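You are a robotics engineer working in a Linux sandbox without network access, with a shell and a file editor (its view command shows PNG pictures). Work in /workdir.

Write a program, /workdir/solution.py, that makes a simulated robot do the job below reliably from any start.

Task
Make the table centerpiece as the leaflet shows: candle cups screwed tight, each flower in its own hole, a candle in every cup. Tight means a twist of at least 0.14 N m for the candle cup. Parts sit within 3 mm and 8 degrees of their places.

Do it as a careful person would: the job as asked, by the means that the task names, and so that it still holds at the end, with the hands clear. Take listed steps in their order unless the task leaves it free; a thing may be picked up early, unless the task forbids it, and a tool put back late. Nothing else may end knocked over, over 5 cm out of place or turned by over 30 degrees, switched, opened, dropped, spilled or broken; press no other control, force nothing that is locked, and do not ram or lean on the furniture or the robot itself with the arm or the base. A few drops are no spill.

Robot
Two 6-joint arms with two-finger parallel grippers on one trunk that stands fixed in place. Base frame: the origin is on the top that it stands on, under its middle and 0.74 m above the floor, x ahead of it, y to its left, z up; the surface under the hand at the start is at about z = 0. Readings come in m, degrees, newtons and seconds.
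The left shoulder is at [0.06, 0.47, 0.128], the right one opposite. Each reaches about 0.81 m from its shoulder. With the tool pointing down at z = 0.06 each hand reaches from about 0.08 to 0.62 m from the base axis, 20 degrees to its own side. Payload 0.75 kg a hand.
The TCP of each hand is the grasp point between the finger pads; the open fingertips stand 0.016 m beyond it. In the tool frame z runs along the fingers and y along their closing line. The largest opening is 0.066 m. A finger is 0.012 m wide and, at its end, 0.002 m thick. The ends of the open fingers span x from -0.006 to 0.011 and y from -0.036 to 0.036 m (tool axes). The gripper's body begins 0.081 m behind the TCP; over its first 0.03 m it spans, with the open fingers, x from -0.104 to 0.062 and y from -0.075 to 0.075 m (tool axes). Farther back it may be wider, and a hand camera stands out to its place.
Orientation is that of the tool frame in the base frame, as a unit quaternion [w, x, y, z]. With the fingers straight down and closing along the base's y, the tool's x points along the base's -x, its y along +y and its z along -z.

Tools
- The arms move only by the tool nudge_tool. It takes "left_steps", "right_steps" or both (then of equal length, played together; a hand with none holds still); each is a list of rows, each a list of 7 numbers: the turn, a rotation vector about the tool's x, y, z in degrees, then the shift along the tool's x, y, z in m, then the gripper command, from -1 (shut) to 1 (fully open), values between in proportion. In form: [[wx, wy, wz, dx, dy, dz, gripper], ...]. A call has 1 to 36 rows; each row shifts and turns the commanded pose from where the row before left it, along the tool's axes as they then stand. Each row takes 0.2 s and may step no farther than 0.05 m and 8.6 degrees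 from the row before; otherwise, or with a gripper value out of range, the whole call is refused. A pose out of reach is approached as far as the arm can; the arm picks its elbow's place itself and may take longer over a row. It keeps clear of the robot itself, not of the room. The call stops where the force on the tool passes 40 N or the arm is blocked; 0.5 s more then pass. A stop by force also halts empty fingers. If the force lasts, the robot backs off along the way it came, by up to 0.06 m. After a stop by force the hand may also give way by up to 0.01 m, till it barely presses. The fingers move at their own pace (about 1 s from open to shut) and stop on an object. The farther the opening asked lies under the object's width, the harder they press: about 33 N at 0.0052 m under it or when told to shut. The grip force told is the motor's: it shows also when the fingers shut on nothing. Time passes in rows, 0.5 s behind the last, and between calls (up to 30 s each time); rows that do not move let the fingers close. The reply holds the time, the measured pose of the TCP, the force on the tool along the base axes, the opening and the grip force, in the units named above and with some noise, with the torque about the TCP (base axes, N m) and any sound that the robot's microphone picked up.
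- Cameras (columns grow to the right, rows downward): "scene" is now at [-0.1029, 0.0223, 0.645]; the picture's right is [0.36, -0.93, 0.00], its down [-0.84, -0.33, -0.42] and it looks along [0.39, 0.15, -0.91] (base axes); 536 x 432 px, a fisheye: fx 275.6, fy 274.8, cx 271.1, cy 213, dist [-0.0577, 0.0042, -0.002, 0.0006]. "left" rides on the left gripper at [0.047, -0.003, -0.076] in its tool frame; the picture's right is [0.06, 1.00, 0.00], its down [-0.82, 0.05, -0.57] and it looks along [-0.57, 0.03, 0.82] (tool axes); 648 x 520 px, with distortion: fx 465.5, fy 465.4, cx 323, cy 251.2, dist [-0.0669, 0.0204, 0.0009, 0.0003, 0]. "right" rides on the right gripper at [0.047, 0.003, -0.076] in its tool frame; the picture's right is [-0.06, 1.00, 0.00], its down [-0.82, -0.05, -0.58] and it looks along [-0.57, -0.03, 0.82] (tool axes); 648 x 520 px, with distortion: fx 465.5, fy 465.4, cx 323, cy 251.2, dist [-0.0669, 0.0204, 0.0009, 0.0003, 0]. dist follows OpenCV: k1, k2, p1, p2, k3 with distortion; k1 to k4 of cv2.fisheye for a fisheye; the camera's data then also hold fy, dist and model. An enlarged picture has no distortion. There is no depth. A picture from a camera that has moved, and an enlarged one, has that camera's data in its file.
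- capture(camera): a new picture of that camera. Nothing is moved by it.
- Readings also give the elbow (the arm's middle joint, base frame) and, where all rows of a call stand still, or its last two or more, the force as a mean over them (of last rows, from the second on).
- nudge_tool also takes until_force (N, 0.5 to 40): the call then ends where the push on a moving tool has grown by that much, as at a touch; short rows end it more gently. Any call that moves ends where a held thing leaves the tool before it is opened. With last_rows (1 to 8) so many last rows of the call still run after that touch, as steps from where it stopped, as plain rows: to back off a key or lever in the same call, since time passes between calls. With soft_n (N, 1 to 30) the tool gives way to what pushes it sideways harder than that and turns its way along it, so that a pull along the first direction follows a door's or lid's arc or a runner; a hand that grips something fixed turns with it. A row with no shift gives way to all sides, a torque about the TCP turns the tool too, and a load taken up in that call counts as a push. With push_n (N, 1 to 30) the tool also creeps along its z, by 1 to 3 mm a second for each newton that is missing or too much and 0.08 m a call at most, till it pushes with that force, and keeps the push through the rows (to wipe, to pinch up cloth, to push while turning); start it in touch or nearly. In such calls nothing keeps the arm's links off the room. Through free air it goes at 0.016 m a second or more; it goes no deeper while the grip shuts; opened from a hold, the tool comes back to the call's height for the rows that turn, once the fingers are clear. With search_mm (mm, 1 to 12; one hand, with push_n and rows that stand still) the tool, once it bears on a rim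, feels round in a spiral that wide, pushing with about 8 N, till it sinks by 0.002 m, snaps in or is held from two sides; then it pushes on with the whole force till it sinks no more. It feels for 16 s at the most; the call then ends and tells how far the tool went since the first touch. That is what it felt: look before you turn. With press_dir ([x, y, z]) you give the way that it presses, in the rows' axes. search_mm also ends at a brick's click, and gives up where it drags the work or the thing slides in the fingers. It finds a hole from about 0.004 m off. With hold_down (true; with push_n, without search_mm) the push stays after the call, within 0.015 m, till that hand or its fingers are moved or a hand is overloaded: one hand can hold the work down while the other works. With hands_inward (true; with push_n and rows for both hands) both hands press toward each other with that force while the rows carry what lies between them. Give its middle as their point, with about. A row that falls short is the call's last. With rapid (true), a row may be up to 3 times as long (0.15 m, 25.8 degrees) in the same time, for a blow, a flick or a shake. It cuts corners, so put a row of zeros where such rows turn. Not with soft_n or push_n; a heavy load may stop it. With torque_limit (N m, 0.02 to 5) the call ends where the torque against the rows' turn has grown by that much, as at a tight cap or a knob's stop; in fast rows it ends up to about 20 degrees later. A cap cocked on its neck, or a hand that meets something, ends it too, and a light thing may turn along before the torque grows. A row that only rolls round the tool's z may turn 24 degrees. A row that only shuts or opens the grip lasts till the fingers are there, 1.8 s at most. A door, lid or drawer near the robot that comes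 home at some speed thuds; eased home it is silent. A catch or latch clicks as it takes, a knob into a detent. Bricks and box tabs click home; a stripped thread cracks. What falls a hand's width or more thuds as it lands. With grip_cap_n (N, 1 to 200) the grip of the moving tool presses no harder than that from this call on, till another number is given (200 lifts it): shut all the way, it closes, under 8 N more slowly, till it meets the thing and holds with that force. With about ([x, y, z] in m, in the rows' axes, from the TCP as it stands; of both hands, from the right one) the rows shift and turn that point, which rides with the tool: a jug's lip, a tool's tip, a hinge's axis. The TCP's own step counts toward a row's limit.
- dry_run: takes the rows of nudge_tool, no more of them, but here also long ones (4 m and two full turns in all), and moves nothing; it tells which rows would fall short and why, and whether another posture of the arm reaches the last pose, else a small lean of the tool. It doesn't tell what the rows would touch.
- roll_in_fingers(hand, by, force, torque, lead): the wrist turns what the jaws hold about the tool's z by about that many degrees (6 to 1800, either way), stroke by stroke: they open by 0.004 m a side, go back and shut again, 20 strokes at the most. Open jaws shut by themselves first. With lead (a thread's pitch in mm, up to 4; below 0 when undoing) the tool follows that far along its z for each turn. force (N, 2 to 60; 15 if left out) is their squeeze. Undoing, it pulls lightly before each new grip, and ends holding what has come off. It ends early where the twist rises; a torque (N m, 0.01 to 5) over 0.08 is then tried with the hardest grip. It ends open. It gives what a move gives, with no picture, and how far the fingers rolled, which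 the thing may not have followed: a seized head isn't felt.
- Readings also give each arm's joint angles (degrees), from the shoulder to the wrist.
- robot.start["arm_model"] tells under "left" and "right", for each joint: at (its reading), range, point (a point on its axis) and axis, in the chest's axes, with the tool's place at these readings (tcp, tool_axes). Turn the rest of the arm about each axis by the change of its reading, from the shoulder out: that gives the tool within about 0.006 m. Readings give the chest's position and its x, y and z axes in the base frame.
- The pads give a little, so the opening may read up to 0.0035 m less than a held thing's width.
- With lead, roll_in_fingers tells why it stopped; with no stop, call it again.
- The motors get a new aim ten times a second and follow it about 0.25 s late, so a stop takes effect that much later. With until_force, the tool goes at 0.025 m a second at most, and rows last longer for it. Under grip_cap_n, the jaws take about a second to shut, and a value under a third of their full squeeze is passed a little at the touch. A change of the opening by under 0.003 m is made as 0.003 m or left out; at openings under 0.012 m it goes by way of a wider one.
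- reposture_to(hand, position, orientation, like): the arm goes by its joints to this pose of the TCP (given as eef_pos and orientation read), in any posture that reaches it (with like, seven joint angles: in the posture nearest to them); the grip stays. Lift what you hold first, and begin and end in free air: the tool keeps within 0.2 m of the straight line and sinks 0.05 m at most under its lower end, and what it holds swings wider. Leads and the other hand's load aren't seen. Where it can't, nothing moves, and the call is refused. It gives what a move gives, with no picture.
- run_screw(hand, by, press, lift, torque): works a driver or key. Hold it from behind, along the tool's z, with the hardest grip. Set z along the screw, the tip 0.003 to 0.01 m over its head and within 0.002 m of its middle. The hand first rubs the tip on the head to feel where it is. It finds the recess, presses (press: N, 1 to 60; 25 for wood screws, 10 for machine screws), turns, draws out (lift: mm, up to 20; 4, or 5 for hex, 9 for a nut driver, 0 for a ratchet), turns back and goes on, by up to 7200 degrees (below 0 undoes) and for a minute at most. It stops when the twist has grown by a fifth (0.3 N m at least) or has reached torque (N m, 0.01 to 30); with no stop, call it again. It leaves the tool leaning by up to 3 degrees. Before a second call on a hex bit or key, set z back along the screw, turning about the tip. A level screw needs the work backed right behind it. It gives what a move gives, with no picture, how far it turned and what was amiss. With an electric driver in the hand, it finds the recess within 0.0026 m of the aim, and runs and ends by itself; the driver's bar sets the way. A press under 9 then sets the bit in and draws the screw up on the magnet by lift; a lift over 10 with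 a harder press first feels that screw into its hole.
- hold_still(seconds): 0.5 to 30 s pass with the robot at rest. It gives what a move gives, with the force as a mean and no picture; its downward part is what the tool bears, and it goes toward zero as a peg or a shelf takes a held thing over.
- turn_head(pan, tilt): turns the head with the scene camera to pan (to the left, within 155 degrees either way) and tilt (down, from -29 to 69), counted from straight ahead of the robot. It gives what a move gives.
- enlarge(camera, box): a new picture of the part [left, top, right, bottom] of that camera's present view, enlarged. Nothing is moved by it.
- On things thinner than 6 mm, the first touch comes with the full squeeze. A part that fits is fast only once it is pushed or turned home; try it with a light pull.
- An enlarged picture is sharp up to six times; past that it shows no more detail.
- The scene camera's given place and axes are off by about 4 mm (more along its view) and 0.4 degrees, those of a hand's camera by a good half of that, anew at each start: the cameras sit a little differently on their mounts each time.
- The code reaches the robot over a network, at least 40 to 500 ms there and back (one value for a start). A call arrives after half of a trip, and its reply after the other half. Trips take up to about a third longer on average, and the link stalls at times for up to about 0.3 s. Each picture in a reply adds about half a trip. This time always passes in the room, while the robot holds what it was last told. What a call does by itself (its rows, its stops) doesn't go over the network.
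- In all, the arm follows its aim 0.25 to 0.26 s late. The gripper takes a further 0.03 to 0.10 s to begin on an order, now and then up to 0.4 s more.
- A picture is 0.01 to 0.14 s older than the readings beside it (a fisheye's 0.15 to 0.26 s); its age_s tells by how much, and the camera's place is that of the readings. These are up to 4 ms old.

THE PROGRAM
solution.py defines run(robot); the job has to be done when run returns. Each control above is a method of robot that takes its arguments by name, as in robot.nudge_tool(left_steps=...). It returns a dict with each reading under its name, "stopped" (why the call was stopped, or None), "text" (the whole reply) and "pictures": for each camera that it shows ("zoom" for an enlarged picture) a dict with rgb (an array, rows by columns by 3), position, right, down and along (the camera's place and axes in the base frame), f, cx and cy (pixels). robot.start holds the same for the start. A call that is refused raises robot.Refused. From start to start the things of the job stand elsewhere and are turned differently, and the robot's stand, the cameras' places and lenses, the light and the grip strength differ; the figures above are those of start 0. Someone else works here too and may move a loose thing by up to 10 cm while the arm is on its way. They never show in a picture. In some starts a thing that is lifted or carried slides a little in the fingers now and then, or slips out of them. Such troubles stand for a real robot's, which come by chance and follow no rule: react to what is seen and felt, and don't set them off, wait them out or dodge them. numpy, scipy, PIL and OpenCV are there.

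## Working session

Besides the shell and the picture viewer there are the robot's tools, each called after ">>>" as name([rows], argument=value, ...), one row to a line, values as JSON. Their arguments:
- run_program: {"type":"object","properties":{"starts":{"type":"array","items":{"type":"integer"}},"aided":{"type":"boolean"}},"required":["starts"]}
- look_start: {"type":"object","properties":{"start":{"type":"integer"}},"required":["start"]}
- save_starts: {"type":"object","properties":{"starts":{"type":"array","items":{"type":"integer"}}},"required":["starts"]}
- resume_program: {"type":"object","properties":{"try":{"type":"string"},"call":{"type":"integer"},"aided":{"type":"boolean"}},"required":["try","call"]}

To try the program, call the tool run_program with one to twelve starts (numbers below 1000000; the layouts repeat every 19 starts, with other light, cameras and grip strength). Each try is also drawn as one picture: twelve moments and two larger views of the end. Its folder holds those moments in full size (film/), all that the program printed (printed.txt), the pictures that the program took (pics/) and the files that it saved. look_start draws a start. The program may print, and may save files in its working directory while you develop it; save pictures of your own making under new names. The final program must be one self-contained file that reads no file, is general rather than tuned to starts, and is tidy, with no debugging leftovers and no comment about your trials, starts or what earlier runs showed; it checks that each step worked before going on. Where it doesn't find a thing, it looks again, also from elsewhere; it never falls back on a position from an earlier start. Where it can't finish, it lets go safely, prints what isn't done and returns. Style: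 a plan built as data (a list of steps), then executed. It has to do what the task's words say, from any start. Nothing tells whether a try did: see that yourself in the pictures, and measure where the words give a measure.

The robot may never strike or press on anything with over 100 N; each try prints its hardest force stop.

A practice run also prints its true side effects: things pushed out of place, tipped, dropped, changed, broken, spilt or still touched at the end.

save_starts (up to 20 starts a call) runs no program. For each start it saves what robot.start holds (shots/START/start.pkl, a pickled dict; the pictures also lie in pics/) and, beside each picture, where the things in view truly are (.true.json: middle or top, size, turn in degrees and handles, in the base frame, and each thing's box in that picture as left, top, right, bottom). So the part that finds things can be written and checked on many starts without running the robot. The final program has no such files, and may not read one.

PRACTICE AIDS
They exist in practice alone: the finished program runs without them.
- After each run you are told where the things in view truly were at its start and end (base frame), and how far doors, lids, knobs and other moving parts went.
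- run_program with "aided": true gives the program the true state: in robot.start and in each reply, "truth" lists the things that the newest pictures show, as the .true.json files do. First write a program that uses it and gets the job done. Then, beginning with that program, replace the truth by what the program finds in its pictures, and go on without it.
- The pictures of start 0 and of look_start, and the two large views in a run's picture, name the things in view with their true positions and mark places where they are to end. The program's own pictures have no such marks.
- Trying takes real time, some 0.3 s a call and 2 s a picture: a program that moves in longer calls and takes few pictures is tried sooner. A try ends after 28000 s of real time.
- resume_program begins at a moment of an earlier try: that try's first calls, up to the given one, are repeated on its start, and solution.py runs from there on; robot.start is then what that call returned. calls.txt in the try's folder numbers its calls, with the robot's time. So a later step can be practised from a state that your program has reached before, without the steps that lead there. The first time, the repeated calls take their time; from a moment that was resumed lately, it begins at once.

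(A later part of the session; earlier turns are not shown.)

```bash
cd /workdir && cat src/00*.py src/10*.py src/20*.py 2>/dev/null
```

```text
"""Builds the table centerpiece with two arms.

The leaflet's steps are a list (PLAN) that is worked off in order. The robot first
calibrates both arms and all cameras on the planter. It then finds each part in its
pictures, picks it up, passes it from hand to hand until it is held the right way for
its seat, measures it in the fingers, fits it, and looks whether it sits.
"""
import copy
import itertools
from contextlib import suppress
from dataclasses import dataclass
from functools import cache, cached_property
from types import SimpleNamespace

import cv2
import numpy as np
from scipy.optimize import least_squares
from scipy.spatial.transform import Rotation

DEG = np.pi / 180
MM = 0.001
UP = np.array([0.0, 0.0, 1.0])


class Setback(Exception):
    """A step did not work out; it may be tried again after a new look."""


# ---------------------------------------------------------------- poses (4 x 4, also in stacks)

def turn(axis, angle):
    angle = np.asarray(angle, float)
    pose = np.zeros(angle.shape + (4, 4)) + np.eye(4)
    i, j = (axis + 1) % 3, (axis + 2) % 3
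    pose[..., i, i] = pose[..., j, j] = np.cos(angle)
    pose[..., j, i], pose[..., i, j] = np.sin(angle), -np.sin(angle)
    return pose


def shift(vector):
    vector = np.asarray(vector, float)
    pose = np.zeros(vector.shape[:-1] + (4, 4)) + np.eye(4)
    pose[..., :3, 3] = vector
    return pose


def invert(pose):
    back = np.zeros_like(pose) + np.eye(4)
    back[..., :3, :3] = np.swapaxes(pose[..., :3, :3], -1, -2)
    back[..., :3, 3] = -(back[..., :3, :3] @ pose[..., :3, 3:])[..., 0]
    return back


def carry(pose, points):
    """Points (one, or rows of them) from the pose's axes into the outer ones."""
    points = np.asarray(points, float)
    origin = pose[..., :3, 3] if points.ndim == 1 else pose[..., None, :3, 3]
    return points @ np.swapaxes(pose[..., :3, :3], -1, -2) + origin


def to_vector(pose):
    return np.concatenate([Rotation.from_matrix(pose[..., :3, :3]).as_rotvec(), pose[..., :3, 3]], -1)


def from_vector(vector):
    pose = shift(vector[..., 3:])
    pose[..., :3, :3] = Rotation.from_rotvec(vector[..., :3]).as_matrix()
    return pose


def length(vector):
    return np.linalg.norm(vector, axis=-1)


def unit(vector):
    return vector / (length(vector)[..., None] + 1e-12)


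def angle_between(a, b):
    return np.arccos(np.clip(np.sum(unit(a) * unit(b), -1), -1, 1))


def along(origin, axis):
    """A pose at the origin whose z runs along the axis."""
    axis = unit(np.asarray(axis, float))
    heading, lean = np.arctan2(axis[..., 1], axis[..., 0]), np.arccos(np.clip(axis[..., 2], -1, 1))
    return shift(origin) @ turn(2, heading) @ turn(1, lean) @ turn(2, -heading)


def mesh(*values):
    """All combinations of the values, as one flat array for each."""
    return [grid.ravel() for grid in np.meshgrid(*values, indexing="ij")]


def corners(centre, half):
    return centre + np.stack(mesh(*[(-1, 1)] * 3), 1) * half


# ---------------------------------------------------------------- the arms

FULL_OPENING = 0.066
FINGER_BALLS = MM * np.array(  # x, z and radius; they touch the finger's inner face
    [(x, z, radius) for z, radius, xs in [
        (14.3, 1.7, (-2, 2.5, 7)), (8, 2.7, (-4, 2, 8)), (0, 4.3, (-6, 1.5, 9)), (-10, 6.3, (-8, 10)),
        (-22, 8.8, (-11, 11)), (-36, 11.6, (-14, 13)), (-50, 14.5, (-17, 14)), (-66, 16, (-8, 8))] for x in xs])
PALM_BALLS = MM * np.array(  # x, y, z and radius: rail, camera, motor, bracket, wrist
    [(-6, y, -93, 31) for y in (-62, -37, -12, 12, 37, 62)]
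    + [(50, 0, -85, 22), (30, 0, -88, 19), (-12, 0, -120, 37), (-58, 0, -122, 33), (-92, 0, -118, 41),
       (0, 0, -155, 44), (0, 0, -200, 45)])
ARM_DOUBT = np.array(  # how far the joint readings, the camera's mount and the arm's base may be off
    [1.8 * DEG] * 6 + [0.25 * DEG] * 3 + [1.5 * MM] * 3 + [0.35 * DEG] * 3 + [2.5 * MM] * 3)
USUAL_LAG = DEG * np.array([  # command minus reading by joint: plain, by direction, by reach, by both
    [0.0, -0.8, -0.5, 0.0, 0.0, 0.0], [0.15, 0.9, 0.5, 0.2, 0.25, 0.15],
    [0.0, -0.4, 0.0, 0.0, 0.0, 0.0], [0.0, 0.4, 0.0, 0.0, 0.0, 0.0]])
SURE_PLAY = np.array([0.45, 0.9, 0.8, 0.3, 0.6, 0.4])  # the share of that lag that a short step has to take up
SLIP = DEG * np.array([0.06, 0.12, 0.2, 0.1, 0.15, 0.1])  # how far a short step may go wrong


def hand_balls(opening):
    """Balls (x, y, z, radius in the tool's axes) that fill the hand."""
    x, z, radius = FINGER_BALLS.T
    fingers = [np.stack([x, side * (opening / 2 + radius), z, radius], 1) for side in (1, -1)]
    return np.concatenate(fingers + [PALM_BALLS])


def place_balls(pose, balls):
    centres = carry(pose, balls[:, :3])
    return np.concatenate([centres, np.broadcast_to(balls[:, 3:], centres.shape[:-1] + (1,))], -1)


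class Arm:
    """Kinematics, calibration and state of one arm. Joints q and poses are the true ones."""

    def __init__(self, side, start):
        model = start["arm_model"][side]
        used = [0, 1, 3, 4, 5, 6]
        shoulder, elbow, wrist = (np.array(model["point"][i]) for i in (1, 3, 5))
        axes, tcp = np.array(model["axis"]), np.array(model["tcp"])
        self.side, self.used = side, used
        self.signs = np.sign([axes[0, 2], 1, 1, axes[4] @ (wrist - elbow), 1, axes[6] @ (tcp - wrist)])
        self.shoulder = shoulder + [0, 0, start["chest position"][2]]
        self.upper, self.fore, self.hand = length(elbow - shoulder), length(wrist - elbow), length(tcp - wrist)
        self.crook = model["at"][3] * DEG - angle_between(elbow - shoulder, wrist - elbow)
        self.low, self.high = (np.array(model["range"])[used] * DEG + [8 * DEG, -8 * DEG]).T
        self.low[2], self.low[4] = self.crook + 16 * DEG, 14 * DEG
        self.set_errors(np.zeros(len(ARM_DOUBT)))
        self.read(start)
        self.lens = start["pictures"][side]
        self.mount = invert(self.told) @ camera_pose(self.lens)
        self.aim, self.aim_known = self.told, False
        self.lag_sums = [np.eye(4) * np.ones((6, 1, 1)), USUAL_LAG.T.copy()]
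        self.grip = 1.0
        self.held = self.hold = self.pattern = None
        self.hold_is_sure = False

    def read(self, reply):
        w, x, y, z = reply[self.side + "_orientation"]
        self.told = shift(reply[self.side + "_eef_pos"])
        self.told[:3, :3] = Rotation.from_quat([x, y, z, w]).as_matrix()
        self.told_q = np.array(reply[self.side + "_joint angles"])[self.used] * self.signs * DEG
        self.opening = reply[self.side + "_gripper_width"]
        self.force = np.array(reply.get(self.side + "_mean force", reply[self.side + "_force"]))
        self.torque = np.array(reply[self.side + "_ft_torque"])

    def set_errors(self, errors):
        self.errors, self.offset = errors, errors[:6]
        self.mount_error, self.base = from_vector(errors[6:12]), shift(self.shoulder) @ from_vector(errors[12:])
        self.told_to_true = self.base @ shift(-self.shoulder)

    def corrected(self, told, told_q):
        return self.told_to_true @ told @ invert(self.tool(told_q)) @ self.tool(told_q + self.offset)

    @property
    def pose(self):
        return self.corrected(self.told, self.told_q)

    @property
    def q(self):
        return self.joints_at(self.pose, self.told_q + self.offset)

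    @property
    def eye(self):
        """The hand camera in the tool's axes."""
        return self.mount @ self.mount_error

    def links(self, q):
        upper = self.base @ turn(2, q[..., 0]) @ turn(1, q[..., 1] + self.crook)
        fore = upper @ shift(UP * self.upper) @ turn(1, q[..., 2] - self.crook)
        wrist = fore @ shift(UP * self.fore) @ turn(2, q[..., 3]) @ turn(1, q[..., 4]) @ turn(2, q[..., 5])
        return upper, fore, wrist @ shift(UP * self.hand)

    def tool(self, q):
        return self.links(q)[2]

    def solve(self, pose):
        """Joints for tool poses (elbow up, wrist not flipped), and whether they are within range."""
        pose = invert(self.base) @ pose
        wrist = pose[..., :3, 3] - self.hand * pose[..., :3, 2]
        cosine = (length(wrist) ** 2 - self.upper ** 2 - self.fore ** 2) / (2 * self.upper * self.fore)
        bend = np.arccos(np.clip(cosine, -1, 1))
        swing = np.arctan2(wrist[..., 1], wrist[..., 0])
        lean = (np.arctan2(length(wrist[..., :2]), wrist[..., 2])
                - np.arctan2(self.fore * np.sin(bend), self.upper + self.fore * np.cos(bend)))
        rest = turn(1, -lean - bend) @ turn(2, -swing) @ pose
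        q = np.stack([swing, lean - self.crook, bend + self.crook, np.arctan2(rest[..., 1, 2], rest[..., 0, 2]),
                      np.arccos(np.clip(rest[..., 2, 2], -1, 1)), np.arctan2(rest[..., 2, 1], -rest[..., 2, 0])], -1)
        return q, self.allows(q)

    def allows(self, q):
        return ((q > self.low) & (q < self.high)).all(-1)

    def joints_at(self, pose, near):
        q = self.solve(pose)[0]
        q = near + (q - near + np.pi) % (2 * np.pi) - np.pi
        return q if np.abs(q - near).max() < 15 * DEG else near

    def strain(self, q):
        """0 in an easy posture, growing to about 1 for each joint at its limit."""
        room = np.minimum(q - self.low, self.high - q) / (DEG * np.array([15, 15, 20, 30, 15, 20]))
        return (np.clip(1 - room, 0, 1) ** 2).sum(-1)

    def balls(self, q, opening=None, load=None):
        """Balls that fill hand, load and links. Without an opening: the hand and its load as they are."""
        if opening is None:
            opening = self.opening
            load = None if self.held is None else place_balls(self.hold, self.held.shape.balls)
        hand = hand_balls(opening) if load is None else np.concatenate([hand_balls(opening), load])
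        upper, fore, tool = self.links(q)
        fore_balls = np.array([(0, 0, z, 0.045) for z in np.linspace(0, self.fore - 0.05, 6)])
        upper_balls = np.array([(0, 0, z, 0.045) for z in np.linspace(0.14, self.upper - 0.055, 3)])
        return np.concatenate([place_balls(tool, hand), place_balls(fore, fore_balls),
                               place_balls(upper, upper_balls)], -2)

    def lag_terms(self, q, heading):
        reach = length(self.links(q)[1][..., :2, 2] * self.fore + self.links(q)[1][..., :2, 3] - self.shoulder[:2])
        reach = np.broadcast_to((reach[..., None] - 0.35) / 0.2, np.shape(heading))
        return np.stack([np.ones_like(reach), heading, reach, heading * reach], -1)

    def expected_lag(self, q, heading):
        """How far friction keeps each joint behind its command while it moves in that direction."""
        weights = np.linalg.solve(self.lag_sums[0], self.lag_sums[1][..., None])[..., 0]
        return (self.lag_terms(q, heading) * weights).sum(-1)

    def lag(self):
        aimed, reached = (self.joints_at(self.told_to_true @ pose, self.told_q) for pose in (self.aim, self.told))
        return aimed - reached

    def aims_for(self, q, lead):
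        return invert(self.told_to_true) @ self.tool(q - self.offset + lead)

    def resting_aim(self):
        """The command under which the arm stays where it is and presses on nothing."""
        return self.aims_for(self.q, self.expected_lag(self.q, np.zeros(6)))

    def learn_lag(self, heading, moved):
        terms = self.lag_terms(self.q, heading) * moved[:, None]
        self.lag_sums[0] += terms[:, :, None] * terms[:, None, :]
        self.lag_sums[1] += terms * self.lag()[:, None]

    def fine_step(self, point, weights, miss, tilt):
        """The joint step that best removes a small miss. Joints that stick and slip rest where they can."""
        q, lag = self.q, self.lag()
        tool, nudged = self.tool(q), self.tool(q + 1e-4 * np.eye(6))
        effect = np.concatenate([weights @ (carry(nudged, point) - carry(tool, point)).T,
                                 to_vector(nudged @ invert(tool))[:, :3].T / (2.2 * DEG)]) / 1e-4
        wanted = np.concatenate([weights @ miss, tilt / (2.2 * DEG)])
        moving = np.stack(mesh(*[(0, 1)] * 6), 1)
        parts = effect * moving[:, None, :]
        turned = np.swapaxes(parts, 1, 2)
        steps = np.linalg.solve(turned @ parts + np.eye(6) / (5 * DEG) ** 2, (turned @ wanted)[..., None])[..., 0]
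        play = np.maximum(np.sign(steps) * (self.expected_lag(q, np.sign(steps) * SURE_PLAY) - lag), 0)
        doubt = (SLIP * moving + 0.15 * play) * length(effect.T)
        return steps[np.argmin(length(steps @ effect.T - wanted) ** 2 + 0.5 * length(doubt) ** 2)]
```

```bash
cd /workdir && cat src/30*.py src/40*.py src/45*.py
```

```text
# ---------------------------------------------------------------- pictures

def camera_pose(data):
    pose = shift(data["position"])
    pose[:3, :3] = Rotation.from_matrix(np.array([data["right"], data["down"], data["along"]]).T).as_matrix()
    return pose


def lens_box(lens, pose, points):
    """The box in a camera's raw view that holds the points."""
    local = carry(invert(pose), points)
    off_axis = np.minimum(np.arctan2(length(local[:, :2]), local[:, 2]), 1.2)
    radius = off_axis if lens["model"] == "fisheye" else np.tan(np.minimum(off_axis, 0.9))
    radius = radius * (1 + lens["dist"][0] * radius ** 2 + lens["dist"][1] * radius ** 4)
    pixels = [lens["cx"], lens["cy"]] + lens["f"] * radius[:, None] * unit(local[:, :2])
    size = np.array(lens["rgb"].shape[1::-1])
    first = np.clip(np.floor(pixels.min(0)), 0, size - 40)
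    last = np.clip(np.ceil(pixels.max(0)), first + 40, size)
    return [int(value) for value in (*first, *last)]


class Picture:
    """An enlarged picture (free of distortion) with the true pose of its camera."""

    def __init__(self, data, pose):
        self.rgb, self.pose = np.ascontiguousarray(data["rgb"]), pose
        self.focus, self.centre = data["f"], np.array([data["cx"], data["cy"]])
        self.size = np.array(self.rgb.shape[1::-1])

    @cached_property
    def colours(self):
        return colour_maps(self.rgb)

    @cached_property
    def tones(self):
        """Brightness and two measures of colour, scaled so that a step in any of them counts alike."""
        return log_colour(self.rgb) @ np.float32([[0, 2, 0], [1, -2, -2], [0, 0, 2]])

    @property
    def origin(self):
        return self.pose[:3, 3]

    def within(self, frame):
        """The same picture with its camera's pose told in the frame's axes."""
        other = copy.copy(self)
        other.pose = invert(frame) @ self.pose
        return other

    def project(self, points, pose=None):
        local = carry(invert(self.pose if pose is None else pose), points)
        return self.centre + self.focus * local[..., :2] / np.maximum(local[..., 2:], 1e-3)

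    def shows(self, points, border=0):
        pixels = self.project(points)
        return ((pixels >= border) & (pixels <= self.size - 1 - border)).all(-1)

    def rays(self, pixels):
        flat = (np.asarray(pixels, float) - self.centre) / self.focus
        return unit(np.concatenate([flat, np.ones_like(flat[..., :1])], -1) @ self.pose[:3, :3].T)

    def at_height(self, pixels, height):
        rays = self.rays(pixels)
        return self.origin + rays * (height - self.origin[2]) / np.minimum(rays[..., 2:], -0.02)

    def scale(self, point):
        """Pixels for each metre at that point."""
        return self.focus / max((point - self.origin) @ self.pose[:3, 2], 0.02)

    def sample(self, layer, pixels):
        pixels = np.asarray(pixels, np.float32)
        return cv2.remap(layer, pixels[..., 0], pixels[..., 1], cv2.INTER_LINEAR)

    def flatten(self, plane, half_size, step, pose=None):
        """The picture as it lies on a plane; columns run along the plane's x, rows along its y."""
        x, y = np.meshgrid(*[np.arange(-half, half + step / 2, step) for half in half_size])
        points = carry(plane, np.stack([x, y, 0 * x], -1))
        blur = 0.4 * step * self.scale(plane[:3, 3])
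        source = cv2.GaussianBlur(self.rgb, (0, 0), min(blur, 3)) if blur > 0.6 else self.rgb
        return self.sample(source, self.project(points, pose))


def blobs(mask, least=1):
    """The connected parts of a mask, each as its pixels (column, row), largest first."""
    _, labels, stats, _ = cv2.connectedComponentsWithStats(mask.astype(np.uint8))
    found = []
    for label in np.argsort(-stats[:, 4]):
        left, top, width, height, area = stats[label]
        if label and area >= least:
            found.append(np.argwhere(labels[top:top + height, left:left + width] == label)[:, ::-1] + [left, top])
    return found


def morph(mask, operation, radius):
    size = 2 * max(int(round(radius)), 1) + 1
    kernel = cv2.getStructuringElement(cv2.MORPH_ELLIPSE, (size, size))
    return cv2.morphologyEx(mask.astype(np.uint8), operation, kernel) > 0


def log_colour(rgb, blur=1.0):
    return np.log(cv2.GaussianBlur(rgb.astype(np.float32), (0, 0), blur) + 4)


def colour_maps(rgb):
    """For each colour: 1 where a pixel has it, -1 where it has another, 0 where the black robot hides the view."""
    red, green, blue = np.moveaxis(log_colour(rgb), -1, 0)
    warm, cool = red - green, blue - green
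    rosy, glare = warm + 0.45 * cool, red - np.log(228)
    plain = np.hypot(warm, cool) < 0.3
    shade = green - (np.percentile(green[plain][::17], 70) if plain.sum() > 100 else 4.9)
    margins = {
        "pink": [warm - 0.27, cool + 0.22, warm - cool - 0.05],
        "purple": [cool - 0.17, cool - warm, rosy - 0.12],
        "green": [-0.19 - rosy, -0.2 - cool, 0.04 - warm, -glare],
        "amber": [np.maximum(np.min([-0.4 - cool, warm - 0.06, np.maximum(0.03 - rosy, -0.85 - cool)], 0),
                             np.min([glare, -0.25 - cool, -0.05 - rosy], 0))],
        "wood": [warm - 0.15, -0.18 - cool, rosy - 0.02, cool + 0.85],
        "wax": [np.maximum(0.35 * shade + 0.5 * (warm - cool) - 0.15, np.minimum(2 * glare - 0.1, shade - 0.25)),
                0.2 - warm, cool + 0.42, rosy + 0.15, 0.4 * shade + 0.12]}
    lit = ~(plain & (shade < -0.75))
    maps = {colour: np.clip(np.min(terms, 0) / 0.05, -1, 1) * lit for colour, terms in margins.items()}
    return {**maps, "yellowness": warm / 2 - cool}

# ---------------------------------------------------------------- the planter

MOSS_HEIGHT = 0.045
PLANTER_HALF = np.array([0.177, 0.085])
HOLES = np.array([(0.068 * column, 0.05 * row, 0) for row in (-1, 1) for column in range(-2, 3)])
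STUDS = np.array([(0.102 * column, 0, 0) for column in (-1, 0, 1)])
MAP_HALF, MAP_STEP = np.array([0.2, 0.11]), 0.0005


def moss_mask(rgb):
    red, green, blue = np.moveaxis(log_colour(rgb), -1, 0)
    return (green - red > 0.0) & (green - blue > 0.3)


def grain_of(rgb):
    shade = np.log(rgb[..., :2].astype(np.float32).mean(-1) + 4)
    return cv2.GaussianBlur(shade, (0, 0), 1.2) - cv2.GaussianBlur(shade, (0, 0), 10)


def map_points(pixels):
    flat = np.asarray(pixels, float) * MAP_STEP - MAP_HALF
    return np.concatenate([flat, 0 * flat[..., :1]], -1)


def rough_planter(picture):
    """The pose of the moss (up to a half turn) from a picture of the whole table, or None."""
    plane, half, step = shift([0.32, 0, MOSS_HEIGHT]), np.array([0.4, 0.55]), 0.002
    moss = morph(morph(moss_mask(picture.flatten(plane, half, step)), cv2.MORPH_CLOSE, 1), cv2.MORPH_OPEN, 4)
    for pixels in blobs(moss, 0.02 / step ** 2):
        centre, sides, angle = cv2.minAreaRect(pixels.astype(np.float32))
        if np.abs(np.sort(sides)[::-1] * step - 2 * PLANTER_HALF + 0.015).max() < 0.03:
            angle += 90 * (sides[1] > sides[0])
            return plane @ shift([*(np.array(centre) * step - half), 0]) @ turn(2, angle * DEG)
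    return None


def find_rings(picture, pose):
    """The brass rings of the holes near that pose: their places on the planter and in the picture."""
    colour = log_colour(picture.flatten(pose, MAP_HALF, MAP_STEP))
    colour -= np.median(colour[100:-100, 100:-100], (0, 1))
    other = morph((colour[..., 0] - colour[..., 1] > 0.16) | (colour[..., 1] < -0.8), cv2.MORPH_CLOSE, 3)
    pairs = []
    for pixels in blobs(other, 300):
        point = map_points(pixels.mean(0))
        hole = HOLES[np.argmin(length(HOLES - point))]
        if np.abs(np.ptp(pixels, axis=0) * MAP_STEP - 0.014).max() < 0.004 and length(hole - point) < 0.015:
            pairs.append((hole, picture.project(carry(pose, point))))
    return [np.array(column) for column in zip(*pairs)] if len(pairs) >= 8 else None


def fit_camera(picture, points, pixels, pose, prior=None):
    """The camera pose near that one under which the points fall on the pixels."""
    def misses(vector):
        miss = (picture.project(points, pose @ from_vector(vector)) - pixels).ravel()
        return miss if prior is None else np.concatenate([miss / 0.3, vector / prior])
    return pose @ from_vector(least_squares(misses, np.zeros(6), loss="soft_l1", max_nfev=30).x)


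class Planter:
    """The planter's pose (on the moss, the bow toward -y) and a map of the moss to find it by."""

    def __init__(self, picture, pose, rings):
        self.seen_from = fit_camera(picture, *rings, invert(pose) @ picture.pose)
        self.grain = grain_of(picture.flatten(np.eye(4), MAP_HALF, MAP_STEP, self.seen_from))
        self.pose = pose

    def turn_round(self):
        self.pose = self.pose @ turn(2, np.pi)
        self.grain = np.ascontiguousarray(self.grain[::-1, ::-1])

    def matches(self, picture, camera, reach, half):
        flat = picture.flatten(np.eye(4), MAP_HALF, MAP_STEP, camera)
        grain, size = grain_of(flat), 2 * half + 1
        pure = cv2.blur(moss_mask(flat).astype(np.float32), (size, size)) > 0.96
        spots = np.argwhere(pure[70:-70:8, 60:-60:8]) * 8 + [70, 60]
        pairs = []
        for row, column in spots[::max(1, len(spots) // 160)]:
            top, left = max(row - half - reach, 0), max(column - half - reach, 0)
            fit = cv2.matchTemplate(self.grain[top:row + half + reach + 1, left:column + half + reach + 1],
                                    grain[row - half:row + half + 1, column - half:column + half + 1],
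                                    cv2.TM_CCOEFF_NORMED)
            _, best, _, (i, j) = cv2.minMaxLoc(fit)
            if best > 0.62 and 0 < i < fit.shape[1] - 1 and 0 < j < fit.shape[0] - 1:
                before, after = np.array([fit[j, i - 1], fit[j - 1, i]]), np.array([fit[j, i + 1], fit[j + 1, i]])
                fine = 0.5 * (before - after) / np.minimum(before + after - 2 * best, -1e-6)
                pairs.append([(column, row), fine + (left + half + i, top + half + j)])
        return np.array(pairs, np.float32).reshape(-1, 2, 2)

    def locate(self, picture):
        """The camera's pose in the planter's axes and the moss points that tell it, or None."""
        camera = invert(self.pose) @ picture.pose
        for reach, half, slack in ((64, 20, 4.0), (10, 14, 1.5), (4, 14, 1.0)):
            pairs = self.matches(picture, camera, reach, half)
            if len(pairs) < 12:
                return None
            agree = cv2.findHomography(pairs[:, 0].copy(), pairs[:, 1].copy(), cv2.RANSAC, slack)[1]
            pairs = pairs[agree.ravel() > 0] if agree is not None else pairs[:0]
            if len(pairs) < 12:
                return None
            points = map_points(pairs[:, 1])
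            camera = fit_camera(picture, points, picture.project(map_points(pairs[:, 0]), camera), camera,
                                prior=np.array([3 * DEG] * 3 + [0.015] * 3))
        return camera, points

    def seen_in(self, picture):
        """The pose at which the picture shows the moss, or None."""
        located = self.locate(picture)
        if located is None:
            return None
        camera, points = located
        seen = carry(invert(self.pose), picture.at_height(picture.project(points, camera), MOSS_HEIGHT))
        before, after = ((spots - spots.mean(0)) @ [1, 1j, 0] for spots in (points, seen))
        swing = np.angle(np.vdot(before, after) + 0.002)
        return self.pose @ shift(seen.mean(0)) @ turn(2, swing) @ shift(-points.mean(0))

    def bow_evidence(self, picture, side):
        """Up to 1 where the picture shows a bow on that long wall, down to -0.5 where it shows the wall bare."""
        x, z = np.meshgrid(np.arange(-0.02, 0.021, 0.002), np.arange(-0.026, -0.013, 0.002))
        points = carry(self.pose, np.stack([x, 0 * x + side * (PLANTER_HALF[1] - 0.002), z], -1))
        if side * unit(picture.origin - points[0, 0]) @ self.pose[:3, 1] < 0.25 or not picture.shows(points).all():
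            return 0
        red, bare = (np.mean(picture.sample(picture.colours[colour], picture.project(points)) > 0) for colour in ("pink", "wax"))
        return red - 0.5 * bare


def calibrate(arms, sightings, pose):
    """Sets the arms' errors from their sightings of the planter; gives its pose and the misses that remain."""
    def planter_at(vector):
        return pose @ shift([vector[0] * MM, vector[1] * MM, 0]) @ turn(2, vector[2] * DEG)

    def misses(vector):
        parts = []
        for arm, errors in zip(arms, vector[3:].reshape(len(arms), -1)):
            arm.set_errors(errors * ARM_DOUBT)
            told, told_q, camera, middle = (np.array(column) for column in zip(*sightings[arm.side]))
            eye = arm.corrected(told, told_q) @ arm.eye
            miss = shift(-middle) @ invert(planter_at(vector)) @ eye @ invert(camera) @ shift(middle)
            parts.append((to_vector(miss) / ([0.05 * DEG] * 3 + [0.2 * MM] * 3)).ravel())
        return np.concatenate(parts + [vector[3:]])

    best = least_squares(misses, np.zeros(3 + len(arms) * len(ARM_DOUBT)), loss="soft_l1", f_scale=2.5, max_nfev=40).x
    return planter_at(best), misses(best)[:3 - len(best)]


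# ---------------------------------------------------------------- the parts

LEVELS = MM * np.array([0, 8, 20, 32, 45, 64, 85])  # table, hole in a rack, another part, rack, moss, in and on a cup


def hold_pose(station, angle, beyond):
    """A part in the tool's axes: gripped at that station, its lower end turned from the tool's z toward x."""
    return shift(UP * beyond) @ turn(1, angle + np.pi) @ shift(-UP * station)


@dataclass(eq=False)
class Grip:
    hold: np.ndarray
    width: float
    station: float
    angle: float


class Shape:
    """A part that is round about its axis. Its z runs from the end that goes into the seat to the top.

    pieces: convex profiles (z, radius) with their colour; balls: (z, radius, colour) that fill it;
    grips: (z, width, depth beyond the TCP, angles for hold_pose); leans: how it may lie, the usual way first. All in mm and degrees.
    """

    def __init__(self, name, colour, middle, pieces, balls, grips, seating, leans, stations, squeeze=12):
        self.name, self.colour, self.middle = name, colour, UP * middle * MM
        self.squeeze, self.seating = squeeze, seating
        spokes = turn(2, np.arange(0, 360, 10) * DEG)[:, :3, 0]
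        self.pieces = [(shade, MM * np.concatenate([radius * spokes + z * UP for z, radius in profile]))
                       for shade, profile in pieces]
        self.points = np.concatenate([points for _, points in self.pieces])
        self.balls = MM * np.array([(0, 0, z, radius) for z, radius, _ in balls])
        self.ball_colours = np.array([shade for _, _, shade in balls])
        self.grips = [Grip(hold_pose(z * MM, angle * DEG, beyond * MM), width * MM, z * MM, angle)
                      for z, width, beyond, angles in grips for angle in angles]
        self.seating_grips = [grip for grip in self.grips if self.can_seat(grip.hold, 0)]
        lean, heading, station, level = mesh(leans, np.arange(0, 360, 8), stations, LEVELS)
        keep = (heading == 0) | (lean % 180 > 0)
        self.rests = (turn(2, heading * DEG) @ turn(1, lean * DEG) @ shift(-UP * MM * station[:, None]))[keep]
        self.rest_levels, self.rest_is_odd = level[keep], lean[keep] != leans[0]
        self.rest_heights = self.rest_levels - carry(self.rests, self.points[::3])[..., 2].min(1)

    def can_seat(self, hold, slack):
        """Whether it is held high enough, and at an angle at which the hand camera sees its lower end."""
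        lowest, least, most = self.seating
        return invert(hold)[2, 3] > lowest * MM and least - slack <= np.arctan2(-hold[0, 2], -hold[2, 2]) / DEG <= most + slack


def flower(name, colour, middle, width, lean, head):
    stem = [("green", [(0, 1.2), (4.5, 3), (24, 3)]), ("green", [(24, 6.5), (39, 6.5)])]
    balls = [(z, radius, "green") for z, radius in ((4, 3), (11, 3), (18, 3), (28, 6.5), (35, 6.5))]
    return Shape(name, colour, middle, stem + [(colour, head)], balls + [(middle, width / 2, colour)],
                 [(25, 13, 8, (-140, -115, -90, 90, 115, 140, 180)),
                  (middle + 3 * (lean < 90), width + 1, 3, (-110, -90, -70, -45, -20, 0, 20, 28, 45, 70, 90, 110))],
                 (45, 15, 30), (lean, 0, 15, 30, 45, 58, lean + 11, lean - 9, 115, 130, 150, 180), [middle])


ROSE = flower("rose", "pink", 55, 38, 71, [(39.5, 7), (43, 13), (50, 17.5), (62, 20), (66, 15)])
HYDRANGEA = flower("hydrangea", "purple", 58, 39, 90, [(41, 8), (46, 15.5), (53, 19.5), (62, 19.5), (69, 15.5), (74, 7)])
MARIGOLD = flower("marigold", "amber", 54, 35, 90, [(42, 8), (46, 15), (52, 18.3), (57, 18.3), (62, 14.5), (66, 7)])
FLOWERS = (ROSE, HYDRANGEA, MARIGOLD)
CUP = Shape("candle cup", "amber", 21,
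            [("amber", [(0, 14), (15, 14)]), ("amber", [(15, 21), (17, 21)]), ("amber", [(17, 15), (40, 15)])],
            [(10, 14, "amber"), (17, 19, "amber"), (31, 16, "amber")], [(31, 30, 8, (-30, -15, 0, 15, 30)), (29, 30, 5, (-110, -90, 90, 110)), (7, 26, 9, (-90, 90, 180))],
            (30, -32, 32), (0, 60, 105, 180), [18], squeeze=32)
CANDLE = Shape("candle", "wax", 60, [("wax", [(0, 11), (56, 11), (119.5, 8.5)])],
               [(z, min(11, 13.2 - z / 25), "wax") for z in range(11, 120, 12)],
               [(100, 17.5, 2, (-90, -65, -45, -30, -15, 0, 10, 90)), (55, 19.5, 6, (-110, -90, -65, 65, 90, 110))],
               (85, -67, 12), (0, 90), range(15, 115, 8))
SHAPES = (CUP, *FLOWERS, CANDLE)


class Thing:
    """A part on the table, in a hand or in its seat."""

    def __init__(self, shape, pose, quality=1.0):
        self.shape, self.pose, self.quality = shape, pose, quality
        self.holder = self.seat = None

    @property
    def middle(self):
        return carry(self.pose, self.shape.middle)

    def balls(self):
        return place_balls(self.pose, self.shape.balls)
```

```bash
cd /workdir && cat src/50*.py
```

```text
# ---------------------------------------------------------------- finding parts in pictures

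PATTERN_STEP = 0.15 * MM


def outline(shape, pose, picture, floor=-1.0):
    """For each piece of the part: spots on its outline, their pixels and their outward normals."""
    scale, hulls = picture.scale(carry(pose, shape.middle)), []
    for _, points in shape.pieces:
        points = carry(pose, points)
        pixels = picture.project(points)
        order = cv2.convexHull(pixels.astype(np.float32), returnPoints=False).ravel()
        sides = pixels[np.roll(order, -1)] - pixels[order]
        hulls.append((points[np.append(order, order[0])], pixels[order], unit(sides[:, ::-1] * [1, -1]),
                      np.append(0, np.cumsum(length(sides)))))
    for piece, (points, _, normals, arc) in enumerate(hulls):
        marks = np.arange(0, arc[-1], max(1.5 * MM * scale, arc[-1] / 300))
        spots = np.stack([np.interp(marks, arc, column) for column in points.T], 1)
        pixels, normals = picture.project(spots), normals[np.searchsorted(arc, marks, "right") - 1]
        free = picture.shows(spots, 3) & (spots[:, 2] > floor)
        for _, ring, outward, _ in hulls[:piece] + hulls[piece + 1:]:
            free &= ((pixels[:, None] - ring) * outward).sum(-1).max(1) > MM * scale
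        if free.any():
            yield piece, spots[free], pixels[free], normals[free]


def find_edges(picture, colour, pixels, normals, reach, band):
    """How far out from each pixel the colour ends (pixels), whether it clearly does, and whether it is missing."""
    steps = np.arange(-reach - band, reach + band) + 0.5
    lines = np.clip(pixels[:, None] + steps[:, None] * normals[:, None], 0, picture.size - 1)
    values = picture.sample(picture.colours[colour], lines)
    sums = np.cumsum(np.pad(np.where(values == 0, -1, values), ((0, 0), (1, 0))), 1) / band
    inner, outer = sums[:, band:-band] - sums[:, :-2 * band], sums[:, 2 * band:] - sums[:, band:-band]
    offsets, strength = np.arange(-reach, reach + 1), np.minimum(inner, -outer)
    rows, best = np.arange(len(pixels)), np.argmax(strength - 0.3 * np.abs(offsets) / reach, 1)
    return offsets[best] + 0.5 * band * (inner + outer)[rows, best], strength[rows, best] > 0.4, values[:, :reach].mean(1) < -0.6


def find_steps(picture, pixels, normals, reach):
    """How far out from each pixel (in pixels) the nearest sharp step in brightness or colour lies, and whether there is one."""
    offsets = np.arange(-reach - 3, reach + 4)
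    lines = pixels[:, None] + offsets[:, None] * normals[:, None]
    tones = sum(picture.sample(picture.tones, np.clip(lines + aside * normals[:, None, ::-1] * [1, -1], 0, picture.size - 1))
                for aside in (-3, 0, 3)) / 3
    steps = length(tones[:, 4:] - tones[:, :-4])
    peaks = np.where((steps[:, 1:-1] > steps[:, 2:]) & (steps[:, 1:-1] >= steps[:, :-2]), steps[:, 1:-1], 0)
    best = np.argmax(np.tanh(peaks / 0.2) - 0.5 * np.abs(offsets[3:-3]) / reach - (peaks < 0.06), 1)
    return offsets[3:-3][best], peaks[np.arange(len(pixels)), best] >= 0.06


def fit_part(shape, pose, pictures, doubt=(10 * MM, 10 * MM, 3 * MM), sway=(0.3, 0.3, 0.1), pivot=None, floor=-1.0,
             by_colour=True):
    """The pose near that one whose outline lies on the edges in the pictures, and the share of it that does.

    doubt and sway tell how far the pivot and the direction of the axis may differ along each axis;
    what lies below the floor is hidden. An edge is where the part's colour ends, or else any sharp step.
    """
    pivot, first, swell = shape.middle if pivot is None else pivot, pose, np.zeros(3)
    blur = 0.6 * MM if by_colour else 0.15 * MM
    for reach in MM * np.array([8, 6, 4, 3, 2, 2] if by_colour else [6, 4, 3, 2, 1.5, 1, 1]):
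        centre, rows, misses, weights, judged = carry(pose, pivot), [np.zeros((0, 9))], [[]], [[]], 1e-6
        for picture in pictures:
            scale = picture.scale(centre)
            for piece, spots, pixels, normals in outline(shape, pose, picture, floor):
                colour, span = shape.pieces[piece][0], int(reach * scale) + 1
                if by_colour:
                    miss, clear, missing = find_edges(picture, colour, pixels, normals, span, int(1.2 * MM * scale) + 2)
                    missing &= picture.sample(picture.colours["green"], pixels[None])[0] < 0
                    judged += np.where(clear, 1, np.where(missing, 1.5, 0.5)).sum()
                else:
                    miss, clear = find_steps(picture, pixels, normals, span)
                    judged += len(pixels)
                slant = (normals * (picture.centre - pixels)).sum(1, keepdims=True) / picture.focus
                across = np.concatenate([normals, slant], 1) @ picture.pose[:3, :3].T
                size = (spots - picture.origin) @ picture.pose[:3, 2] / picture.focus
                rows.append(np.concatenate([np.cross(spots - centre, across), across, np.eye(3)[[piece] * len(spots)]], 1)[clear])
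                misses.append((miss * size)[clear])
                weights.append(1 / ((blur / 2 if colour == "green" else blur) + 0.4 * size[clear]))
        rows, misses, weights = (np.concatenate(parts) for parts in (rows, misses, weights))
        prior = np.eye(9)
        prior[:3, :3] = np.cross(np.eye(3), pose[:3, 2]).T
        spread = np.concatenate([sway, doubt, [blur] * 3])
        wanted = np.concatenate([first[:3, 2] - pose[:3, 2], carry(first, pivot) - centre, np.zeros(3)])
        step = np.append(np.zeros(6), swell)
        for loose in (reach, reach / 2, reach / 3):
            trust = weights / (1 + ((rows @ step - misses) / loose) ** 2) / 2
            step = np.linalg.lstsq(np.concatenate([rows * trust[:, None], prior / spread[:, None], [[*pose[:3, 2] / DEG, *[0] * 6]]]),
                                   np.concatenate([misses * trust, wanted / spread, [0]]), rcond=None)[0]
        pose, swell = shift(centre) @ from_vector(step[:6]) @ shift(-centre) @ pose, step[6:]
    left = rows[:, :6] @ step[:6] + rows[:, 6:] @ np.clip(swell, -1.7 * blur, 1.7 * blur) - misses
    return pose, np.exp(-(left / (3 * blur)) ** 2).sum() / judged


def likeness(shape, poses, picture, floors):
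    """For each pose, how well the part's balls cover their colours and no more of them."""
    centres = carry(poses, shape.balls[:, :3])
    pixels = picture.project(centres)
    scale = picture.focus / np.maximum((centres - picture.origin) @ picture.pose[:3, 2], 0.02)
    radii, spokes = shape.balls[:, 3] * scale, turn(2, np.arange(6) * 60 * DEG)[:, :2, 0]
    score = 0
    for ball, colour in enumerate(shape.ball_colours):
        rings = np.stack([0.65 * radii[:, ball], radii[:, ball] + 3.5 * MM * scale[:, ball]], 1)
        spots = pixels[:, ball, None] + (rings[:, :, None, None] * spokes).reshape(len(poses), 12, 2)
        values = picture.sample(picture.colours[colour], spots)
        covered = length(spots[:, :, None] - pixels[:, None]) < radii[:, None] * 1.1
        inner = values[:, :6] * ~covered[:, :6, (shape.ball_colours != colour) & (colour == "green")].any(-1)
        if colour != "green":
            inner = np.maximum(inner, np.minimum(picture.sample(picture.colours["green"], spots[:, :6]), 0))
        outer = np.maximum(values[:, 6:], 0) * ~covered[:, 6:].any(-1)
        score = score + (inner - 0.7 * outer).mean(1) * np.sqrt(shape.balls[ball, 3]) * (centres[:, ball, 2] > floors)
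    return score / np.sqrt(shape.balls[:, 3]).sum()


def seeds(picture, colour):
    """The middles of the patches of a colour that are as wide as a part, widest first, with their radii."""
    mask = morph(picture.colours[colour] > 0, cv2.MORPH_CLOSE, 1)
    if colour != "wax":
        span = min(11 * MM * picture.scale(picture.at_height(picture.size / 2, 0.03)), 45)
        mask |= morph(morph(mask, cv2.MORPH_OPEN, 2), cv2.MORPH_CLOSE, span) & morph(picture.colours["green"] > 0, cv2.MORPH_DILATE, 3)
    depth = cv2.GaussianBlur(cv2.distanceTransform(mask.astype(np.uint8), cv2.DIST_L2, 5), (0, 0), 1.5)
    pixels = np.argwhere((depth > 3) & (depth >= cv2.dilate(depth, np.ones((13, 13)))))[:, ::-1]
    spots = picture.at_height(pixels, 0.03)
    radii = depth[pixels[:, 1], pixels[:, 0]] * ((spots - picture.origin) @ picture.pose[:3, 2]) / picture.focus
    least, most = (6 * MM, 19 * MM) if colour == "wax" else (7 * MM, 32 * MM)
    return [(radius, pixel) for radius, pixel in zip(radii, pixels) if least < radius < most]


def explains(thing, picture, pixel, colour):
    """Whether the thing accounts for that colour at the pixel."""
    balls = thing.balls()[thing.shape.ball_colours == colour]
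    return (length(np.cross(balls[:, :3] - picture.origin, picture.rays(pixel))) < balls[:, 3] + 5 * MM).any()


def guess(shape, picture, pixel, pictures, room):
    """The part that fits best where the pixel looks, or None. An unusual way to lie needs more proof."""
    poses = shift(picture.at_height(pixel, shape.rest_heights[:, None])) @ shape.rests
    middles = carry(poses, shape.middle)
    ground = room.ground(middles)
    over, upright = shape.rest_levels - ground, poses[:, 2, 2] > 0.95
    sunk = upright & (over > -0.026) & (over < -0.005)
    possible = (np.abs(middles - TABLE_CENTRE)[:, :2] < TABLE_HALF - 0.04).all(1) & (sunk | (over > -0.005)) & (over < 0.046)
    possible &= room.gaps(np.pad(middles, ((0, 0), (0, 1))), room.things) > 4 * MM
    if shape is CANDLE:
        possible &= sunk | shape.rest_is_odd & (over < 0.005) | (ground == MOSS_HEIGHT)
    if not possible.any():
        return None
    odd = np.where(sunk, 0.15 * (over > -0.02), 0.12 * shape.rest_is_odd + np.clip(10 * over, 0, 0.3) + 0.2 * shape.rest_is_odd * (shape is CANDLE))
    poses, odd, floors = poses[possible], odd[possible], np.where(sunk, ground, -1)[possible]
    pictures = [other for other in pictures if other.shows(middles[possible], -20).any()]
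    views = len({tuple(other.origin.round(2)) for other in pictures})
    scores = sum(likeness(shape, poses, other, floors) for other in pictures) / len(pictures)
    ranks, fits = np.where(scores > 0.05, scores - odd / views ** 2, -np.inf), []
    index = np.argmax(np.where(odd < 0.01, ranks, ranks - 1))
    while len(fits) < 2 * views and np.isfinite(ranks[index]) and not (fits and fits[0].quality > 0.8):
        standing = odd[index] < 0.01 and poses[index, 2, 2] > 0.99
        pose, quality = fit_part(shape, poses[index], pictures, floor=floors[index],
                                 sway=(0.01, 0.01, 0.1) if standing else (0.3, 0.3, 0.1))
        fits.append(Thing(shape, pose, quality - odd[index] / views))
        ranks[(poses[:, :3, 2] @ poses[index, :3, 2] > 0.94) & (length(poses[:, :3, 3] - poses[index, :3, 3]) < 0.02)] = -np.inf
        index = np.argmax(ranks)
    return max(fits, key=lambda thing: thing.quality, default=None)


def recognise(pictures, room, known=(), shapes=SHAPES):
    """The parts that the pictures show besides the known ones."""
    found = []
    for colour in dict.fromkeys(shape.colour for shape in shapes):
        patches = [(radius, pixel, picture) for picture in pictures for radius, pixel in seeds(picture, colour)]
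        for _, pixel, picture in sorted(patches, key=lambda patch: -patch[0]):
            if room.is_wall(picture, pixel, colour) or any(explains(thing, picture, pixel, colour) for thing in (*known, *found)):
                continue
            guesses = [guess(shape, picture, pixel, pictures, room) for shape in shapes if shape.colour == colour]
            best = max(filter(None, guesses), key=lambda thing: thing.quality, default=None)
            enough = 0.58 if colour == "amber" and room.is_stud(picture, pixel) else 0.3
            if best and best.quality > enough and all(length(best.middle - thing.middle) > 0.02 for thing in (*known, *found)):
                found.append(best)
    return found


def sharpness(shape, poses, picture):
    """For poses that differ by small shifts only, how much of the part's outline lies on steps in the picture."""
    pose, score = poses[len(poses) // 2], np.zeros(len(poses))
    for _, spots, _, normals in outline(shape, pose, picture):
        pixels = picture.project(spots[::2] + (poses - pose)[:, None, :3, 3])
        span = 0.8 * MM * picture.scale(carry(pose, shape.middle)) * normals[::2]
        steps = length(picture.sample(picture.tones, pixels + span) - picture.sample(picture.tones, pixels - span))
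        score += np.tanh(steps / 0.25).mean(1)
    return score


def likely_holds(shape, hold, pictures):
    """How a part may lie in the fingers if it has slid or swung there. The pale candle is told by its edges, not its colour."""
    if shape is not CANDLE:
        x, z, swing = mesh(*[np.arange(-12, 13, 4) * MM] * 2, np.arange(-90, 91, 6) * DEG)
        poses = shift(np.stack([x, 0 * x, z], 1)) @ turn(1, swing) @ hold
        scores = sum(likeness(shape, poses, picture, -1) for picture in pictures)
        return [poses[np.argmax(scores - 0.15 * np.abs(swing) - 6 * np.hypot(x, z))]]
    x, z = mesh(np.arange(-6, 6.1, 1.5) * MM, np.arange(-18, 18.1, 1.5) * MM)
    swings, found = np.arange(-40, 41) * DEG, []
    for start in (hold, hold @ shift(2 * shape.middle) @ turn(1, np.pi)):
        poses = turn(1, swings)[:, None] @ start @ shift(np.stack([x, 0 * x, z], 1))
        scores = np.array([sum(sharpness(shape, row, picture) for picture in pictures) for row in poses])
        scores -= 0.15 * np.abs(swings)[:, None] + 3 * np.hypot(2 * x, z)
        found.append(poses[np.unravel_index(np.argmax(scores), scores.shape)])
    return found


def fit_held(shape, hold, pictures):
    """A part in the fingers (it and the pictures in the tool's axes): its pose, the fit's quality, and whether
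    that pose is sure. One picture is enough only to confirm that the part has neither slid nor swung."""
    def fit(pose, doubt=(2.5 * MM, MM, 2.5 * MM), sway=(0.15, 0.06, 0.15)):
        return fit_part(shape, pose, pictures, doubt, sway, pivot, by_colour=shape is not CANDLE)

    pivot = UP * np.clip(invert(hold)[2, 3], 0, shape.points[:, 2].max())
    near, far = fit(hold), max(map(fit, likely_holds(shape, hold, pictures)), key=lambda result: result[1])
    best = far if far[1] > near[1] + 0.08 else near
    if len(pictures) > 1:
        return *best, True
    still = fit(hold, (0.5 * MM, MM, 0.5 * MM), (0.008, 0.03, 0.008))
    if still[1] > best[1] - 0.1 and length(carry(still[0], pivot) - carry(hold, pivot)) < 2.5 * MM:
        return *still, True
    return *best, False


def petal_pattern(picture, middle):
    """The run of the fine edges round the middle of a part; it hardly changes with the light."""
    plane = shift(middle - picture.origin) @ picture.pose
    down, right = np.gradient(log_colour(picture.flatten(plane, (0.014, 0.014), PATTERN_STEP), 1.2).mean(-1))
    return np.dstack([right ** 2 - down ** 2, 2 * right * down]) / (right ** 2 + down ** 2 + 1e-4)[..., None]


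# ---------------------------------------------------------------- finding the racks and the leaflet

TABLE_CENTRE, TABLE_HALF, TABLE_STEP = np.array([0.36, 0, 0]), np.array([0.42, 0.66]), 0.003
RACK_HEIGHT, LEAFLET_LEAN = 0.032, 26 * DEG
FLOWER_RACK, CANDLE_RACK = (0.088, 0.061), (0.083, 0.022)  # half of their length and width


def top_view(pictures, colour, height, room):
    """A colour's map as it lies at that height over the table; 0 where the planter hides it."""
    x, y = np.meshgrid(*[np.arange(-half, half + TABLE_STEP / 2, TABLE_STEP) for half in TABLE_HALF])
    points = TABLE_CENTRE + np.stack([x, y, 0 * x + height], -1)
    view = sum(picture.sample(picture.colours[colour], picture.project(points)) for picture in pictures)
    view /= np.maximum(sum(picture.shows(points) for picture in pictures), 1)
    for level in (height, MOSS_HEIGHT):
        crossing = points + (pictures[0].origin - points) * (level - height) / (pictures[0].origin[2] - height)
        view[(np.abs(carry(invert(room.planter.pose), crossing)[..., :2]) < PLANTER_HALF + 0.004).all(-1)] = 0
    return view


def take_rectangle(view, half, angles):
    """The rectangle that the top view fills best: its pose and how well. It is wiped from the view."""
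    size = int(length(np.array(view.shape)))
    inner = np.round(2 * half / TABLE_STEP).astype(int) // 2 * 2 + 1
    best = (-np.inf,)
    for angle in angles:
        warp = cv2.getRotationMatrix2D((view.shape[1] / 2, view.shape[0] / 2), angle, 1)
        warp[:, 2] += size / 2 - np.array(view.shape[::-1]) / 2
        turned = cv2.warpAffine(view, warp, (size, size))
        inside, wider = (cv2.boxFilter(turned, -1, tuple(sides.tolist()), normalize=False) for sides in (inner, inner + 6))
        _, score, _, spot = cv2.minMaxLoc((inside - 0.5 * (wider - inside)) / inner.prod())
        best = max(best, (score, angle, tuple(cv2.invertAffineTransform(warp) @ [*spot, 1])))
    score, angle, spot = best
    cv2.fillConvexPoly(view, np.round(cv2.boxPoints((spot, tuple((inner + 2.0).tolist()), angle))).astype(np.int32), 0)
    return shift(TABLE_CENTRE + [*(np.array(spot) * TABLE_STEP - TABLE_HALF), 0]) @ turn(2, angle * DEG), score


def find_racks(pictures, room):
    """Boxes for the two flower racks and the candle rack."""
    wood = np.minimum(*[top_view(pictures, "wood", height, room) for height in (0, RACK_HEIGHT)])
    wood[(top_view(pictures, "wax", RACK_HEIGHT, room) > 0) & (wood < 0)] = -0.1
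    racks = []
    for half in np.array([FLOWER_RACK, FLOWER_RACK, CANDLE_RACK]):
        pose, score = take_rectangle(wood, half, np.arange(0.0, 180, 2))
        if score > 0.25:
            racks.append((pose, np.append(half, RACK_HEIGHT)))
    return racks


def fit_rack(rack, pictures):
    """The rack's box as close-up pictures show it."""
    pose, half = rack
    block = SimpleNamespace(middle=UP * half / 2, pieces=[("wood", corners(UP * half / 2, half * [1, 1, 0.5]))])
    better, quality = fit_part(block, pose, pictures, (4 * MM, 4 * MM, 0.1 * MM), (0.001, 0.001, 0.1))
    return (better if quality > 0.4 else pose), half


def find_leaflet(pictures, room):
    """A box for the leaflet, which leans back from its lower edge, or None. Its paper is a little yellower than the table."""
    yellow = top_view(pictures, "yellowness", 0, room)
    over = yellow - np.median(yellow)
    paper = np.clip((over - 0.06) / 0.03, -1, 1) * (yellow != 0) * (over < 0.35)
    x, y, angle = mesh(np.arange(0.44, 0.68, 0.005), np.arange(-0.3, 0.3, 0.008), np.arange(-20, 21, 2) * DEG)
    poses, eye, scores = shift(np.stack([x, y, 0 * x], 1)) @ turn(2, angle) @ turn(1, LEAFLET_LEAN), pictures[0].origin, 0
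    for sign in (1, -1):
        side, bottom = 0.21 - 0.007 * sign, 0.005 * sign
        points = carry(poses, [(0, y, bottom) for y in np.linspace(-0.2, 0.2, 20)]
                       + [(0, y, z) for y in (side, -side) for z in np.linspace(0.01, 0.08, 8)])
        cells = (eye + (points - eye) * eye[2] / (eye[2] - points[..., 2:]) - TABLE_CENTRE)[..., :2] + TABLE_HALF
        columns, rows = np.moveaxis(np.clip(np.round(cells / TABLE_STEP), 0, np.array(paper.shape[::-1]) - 1).astype(int), -1, 0)
        scores = scores + sign * paper[rows, columns].mean(1) / 2
    half = np.array([0.15, 0.22, 0.22])
    return (poses[np.argmax(scores)] @ shift(half * [1, 0, 1]), half) if scores.max() > 0.3 else None
```

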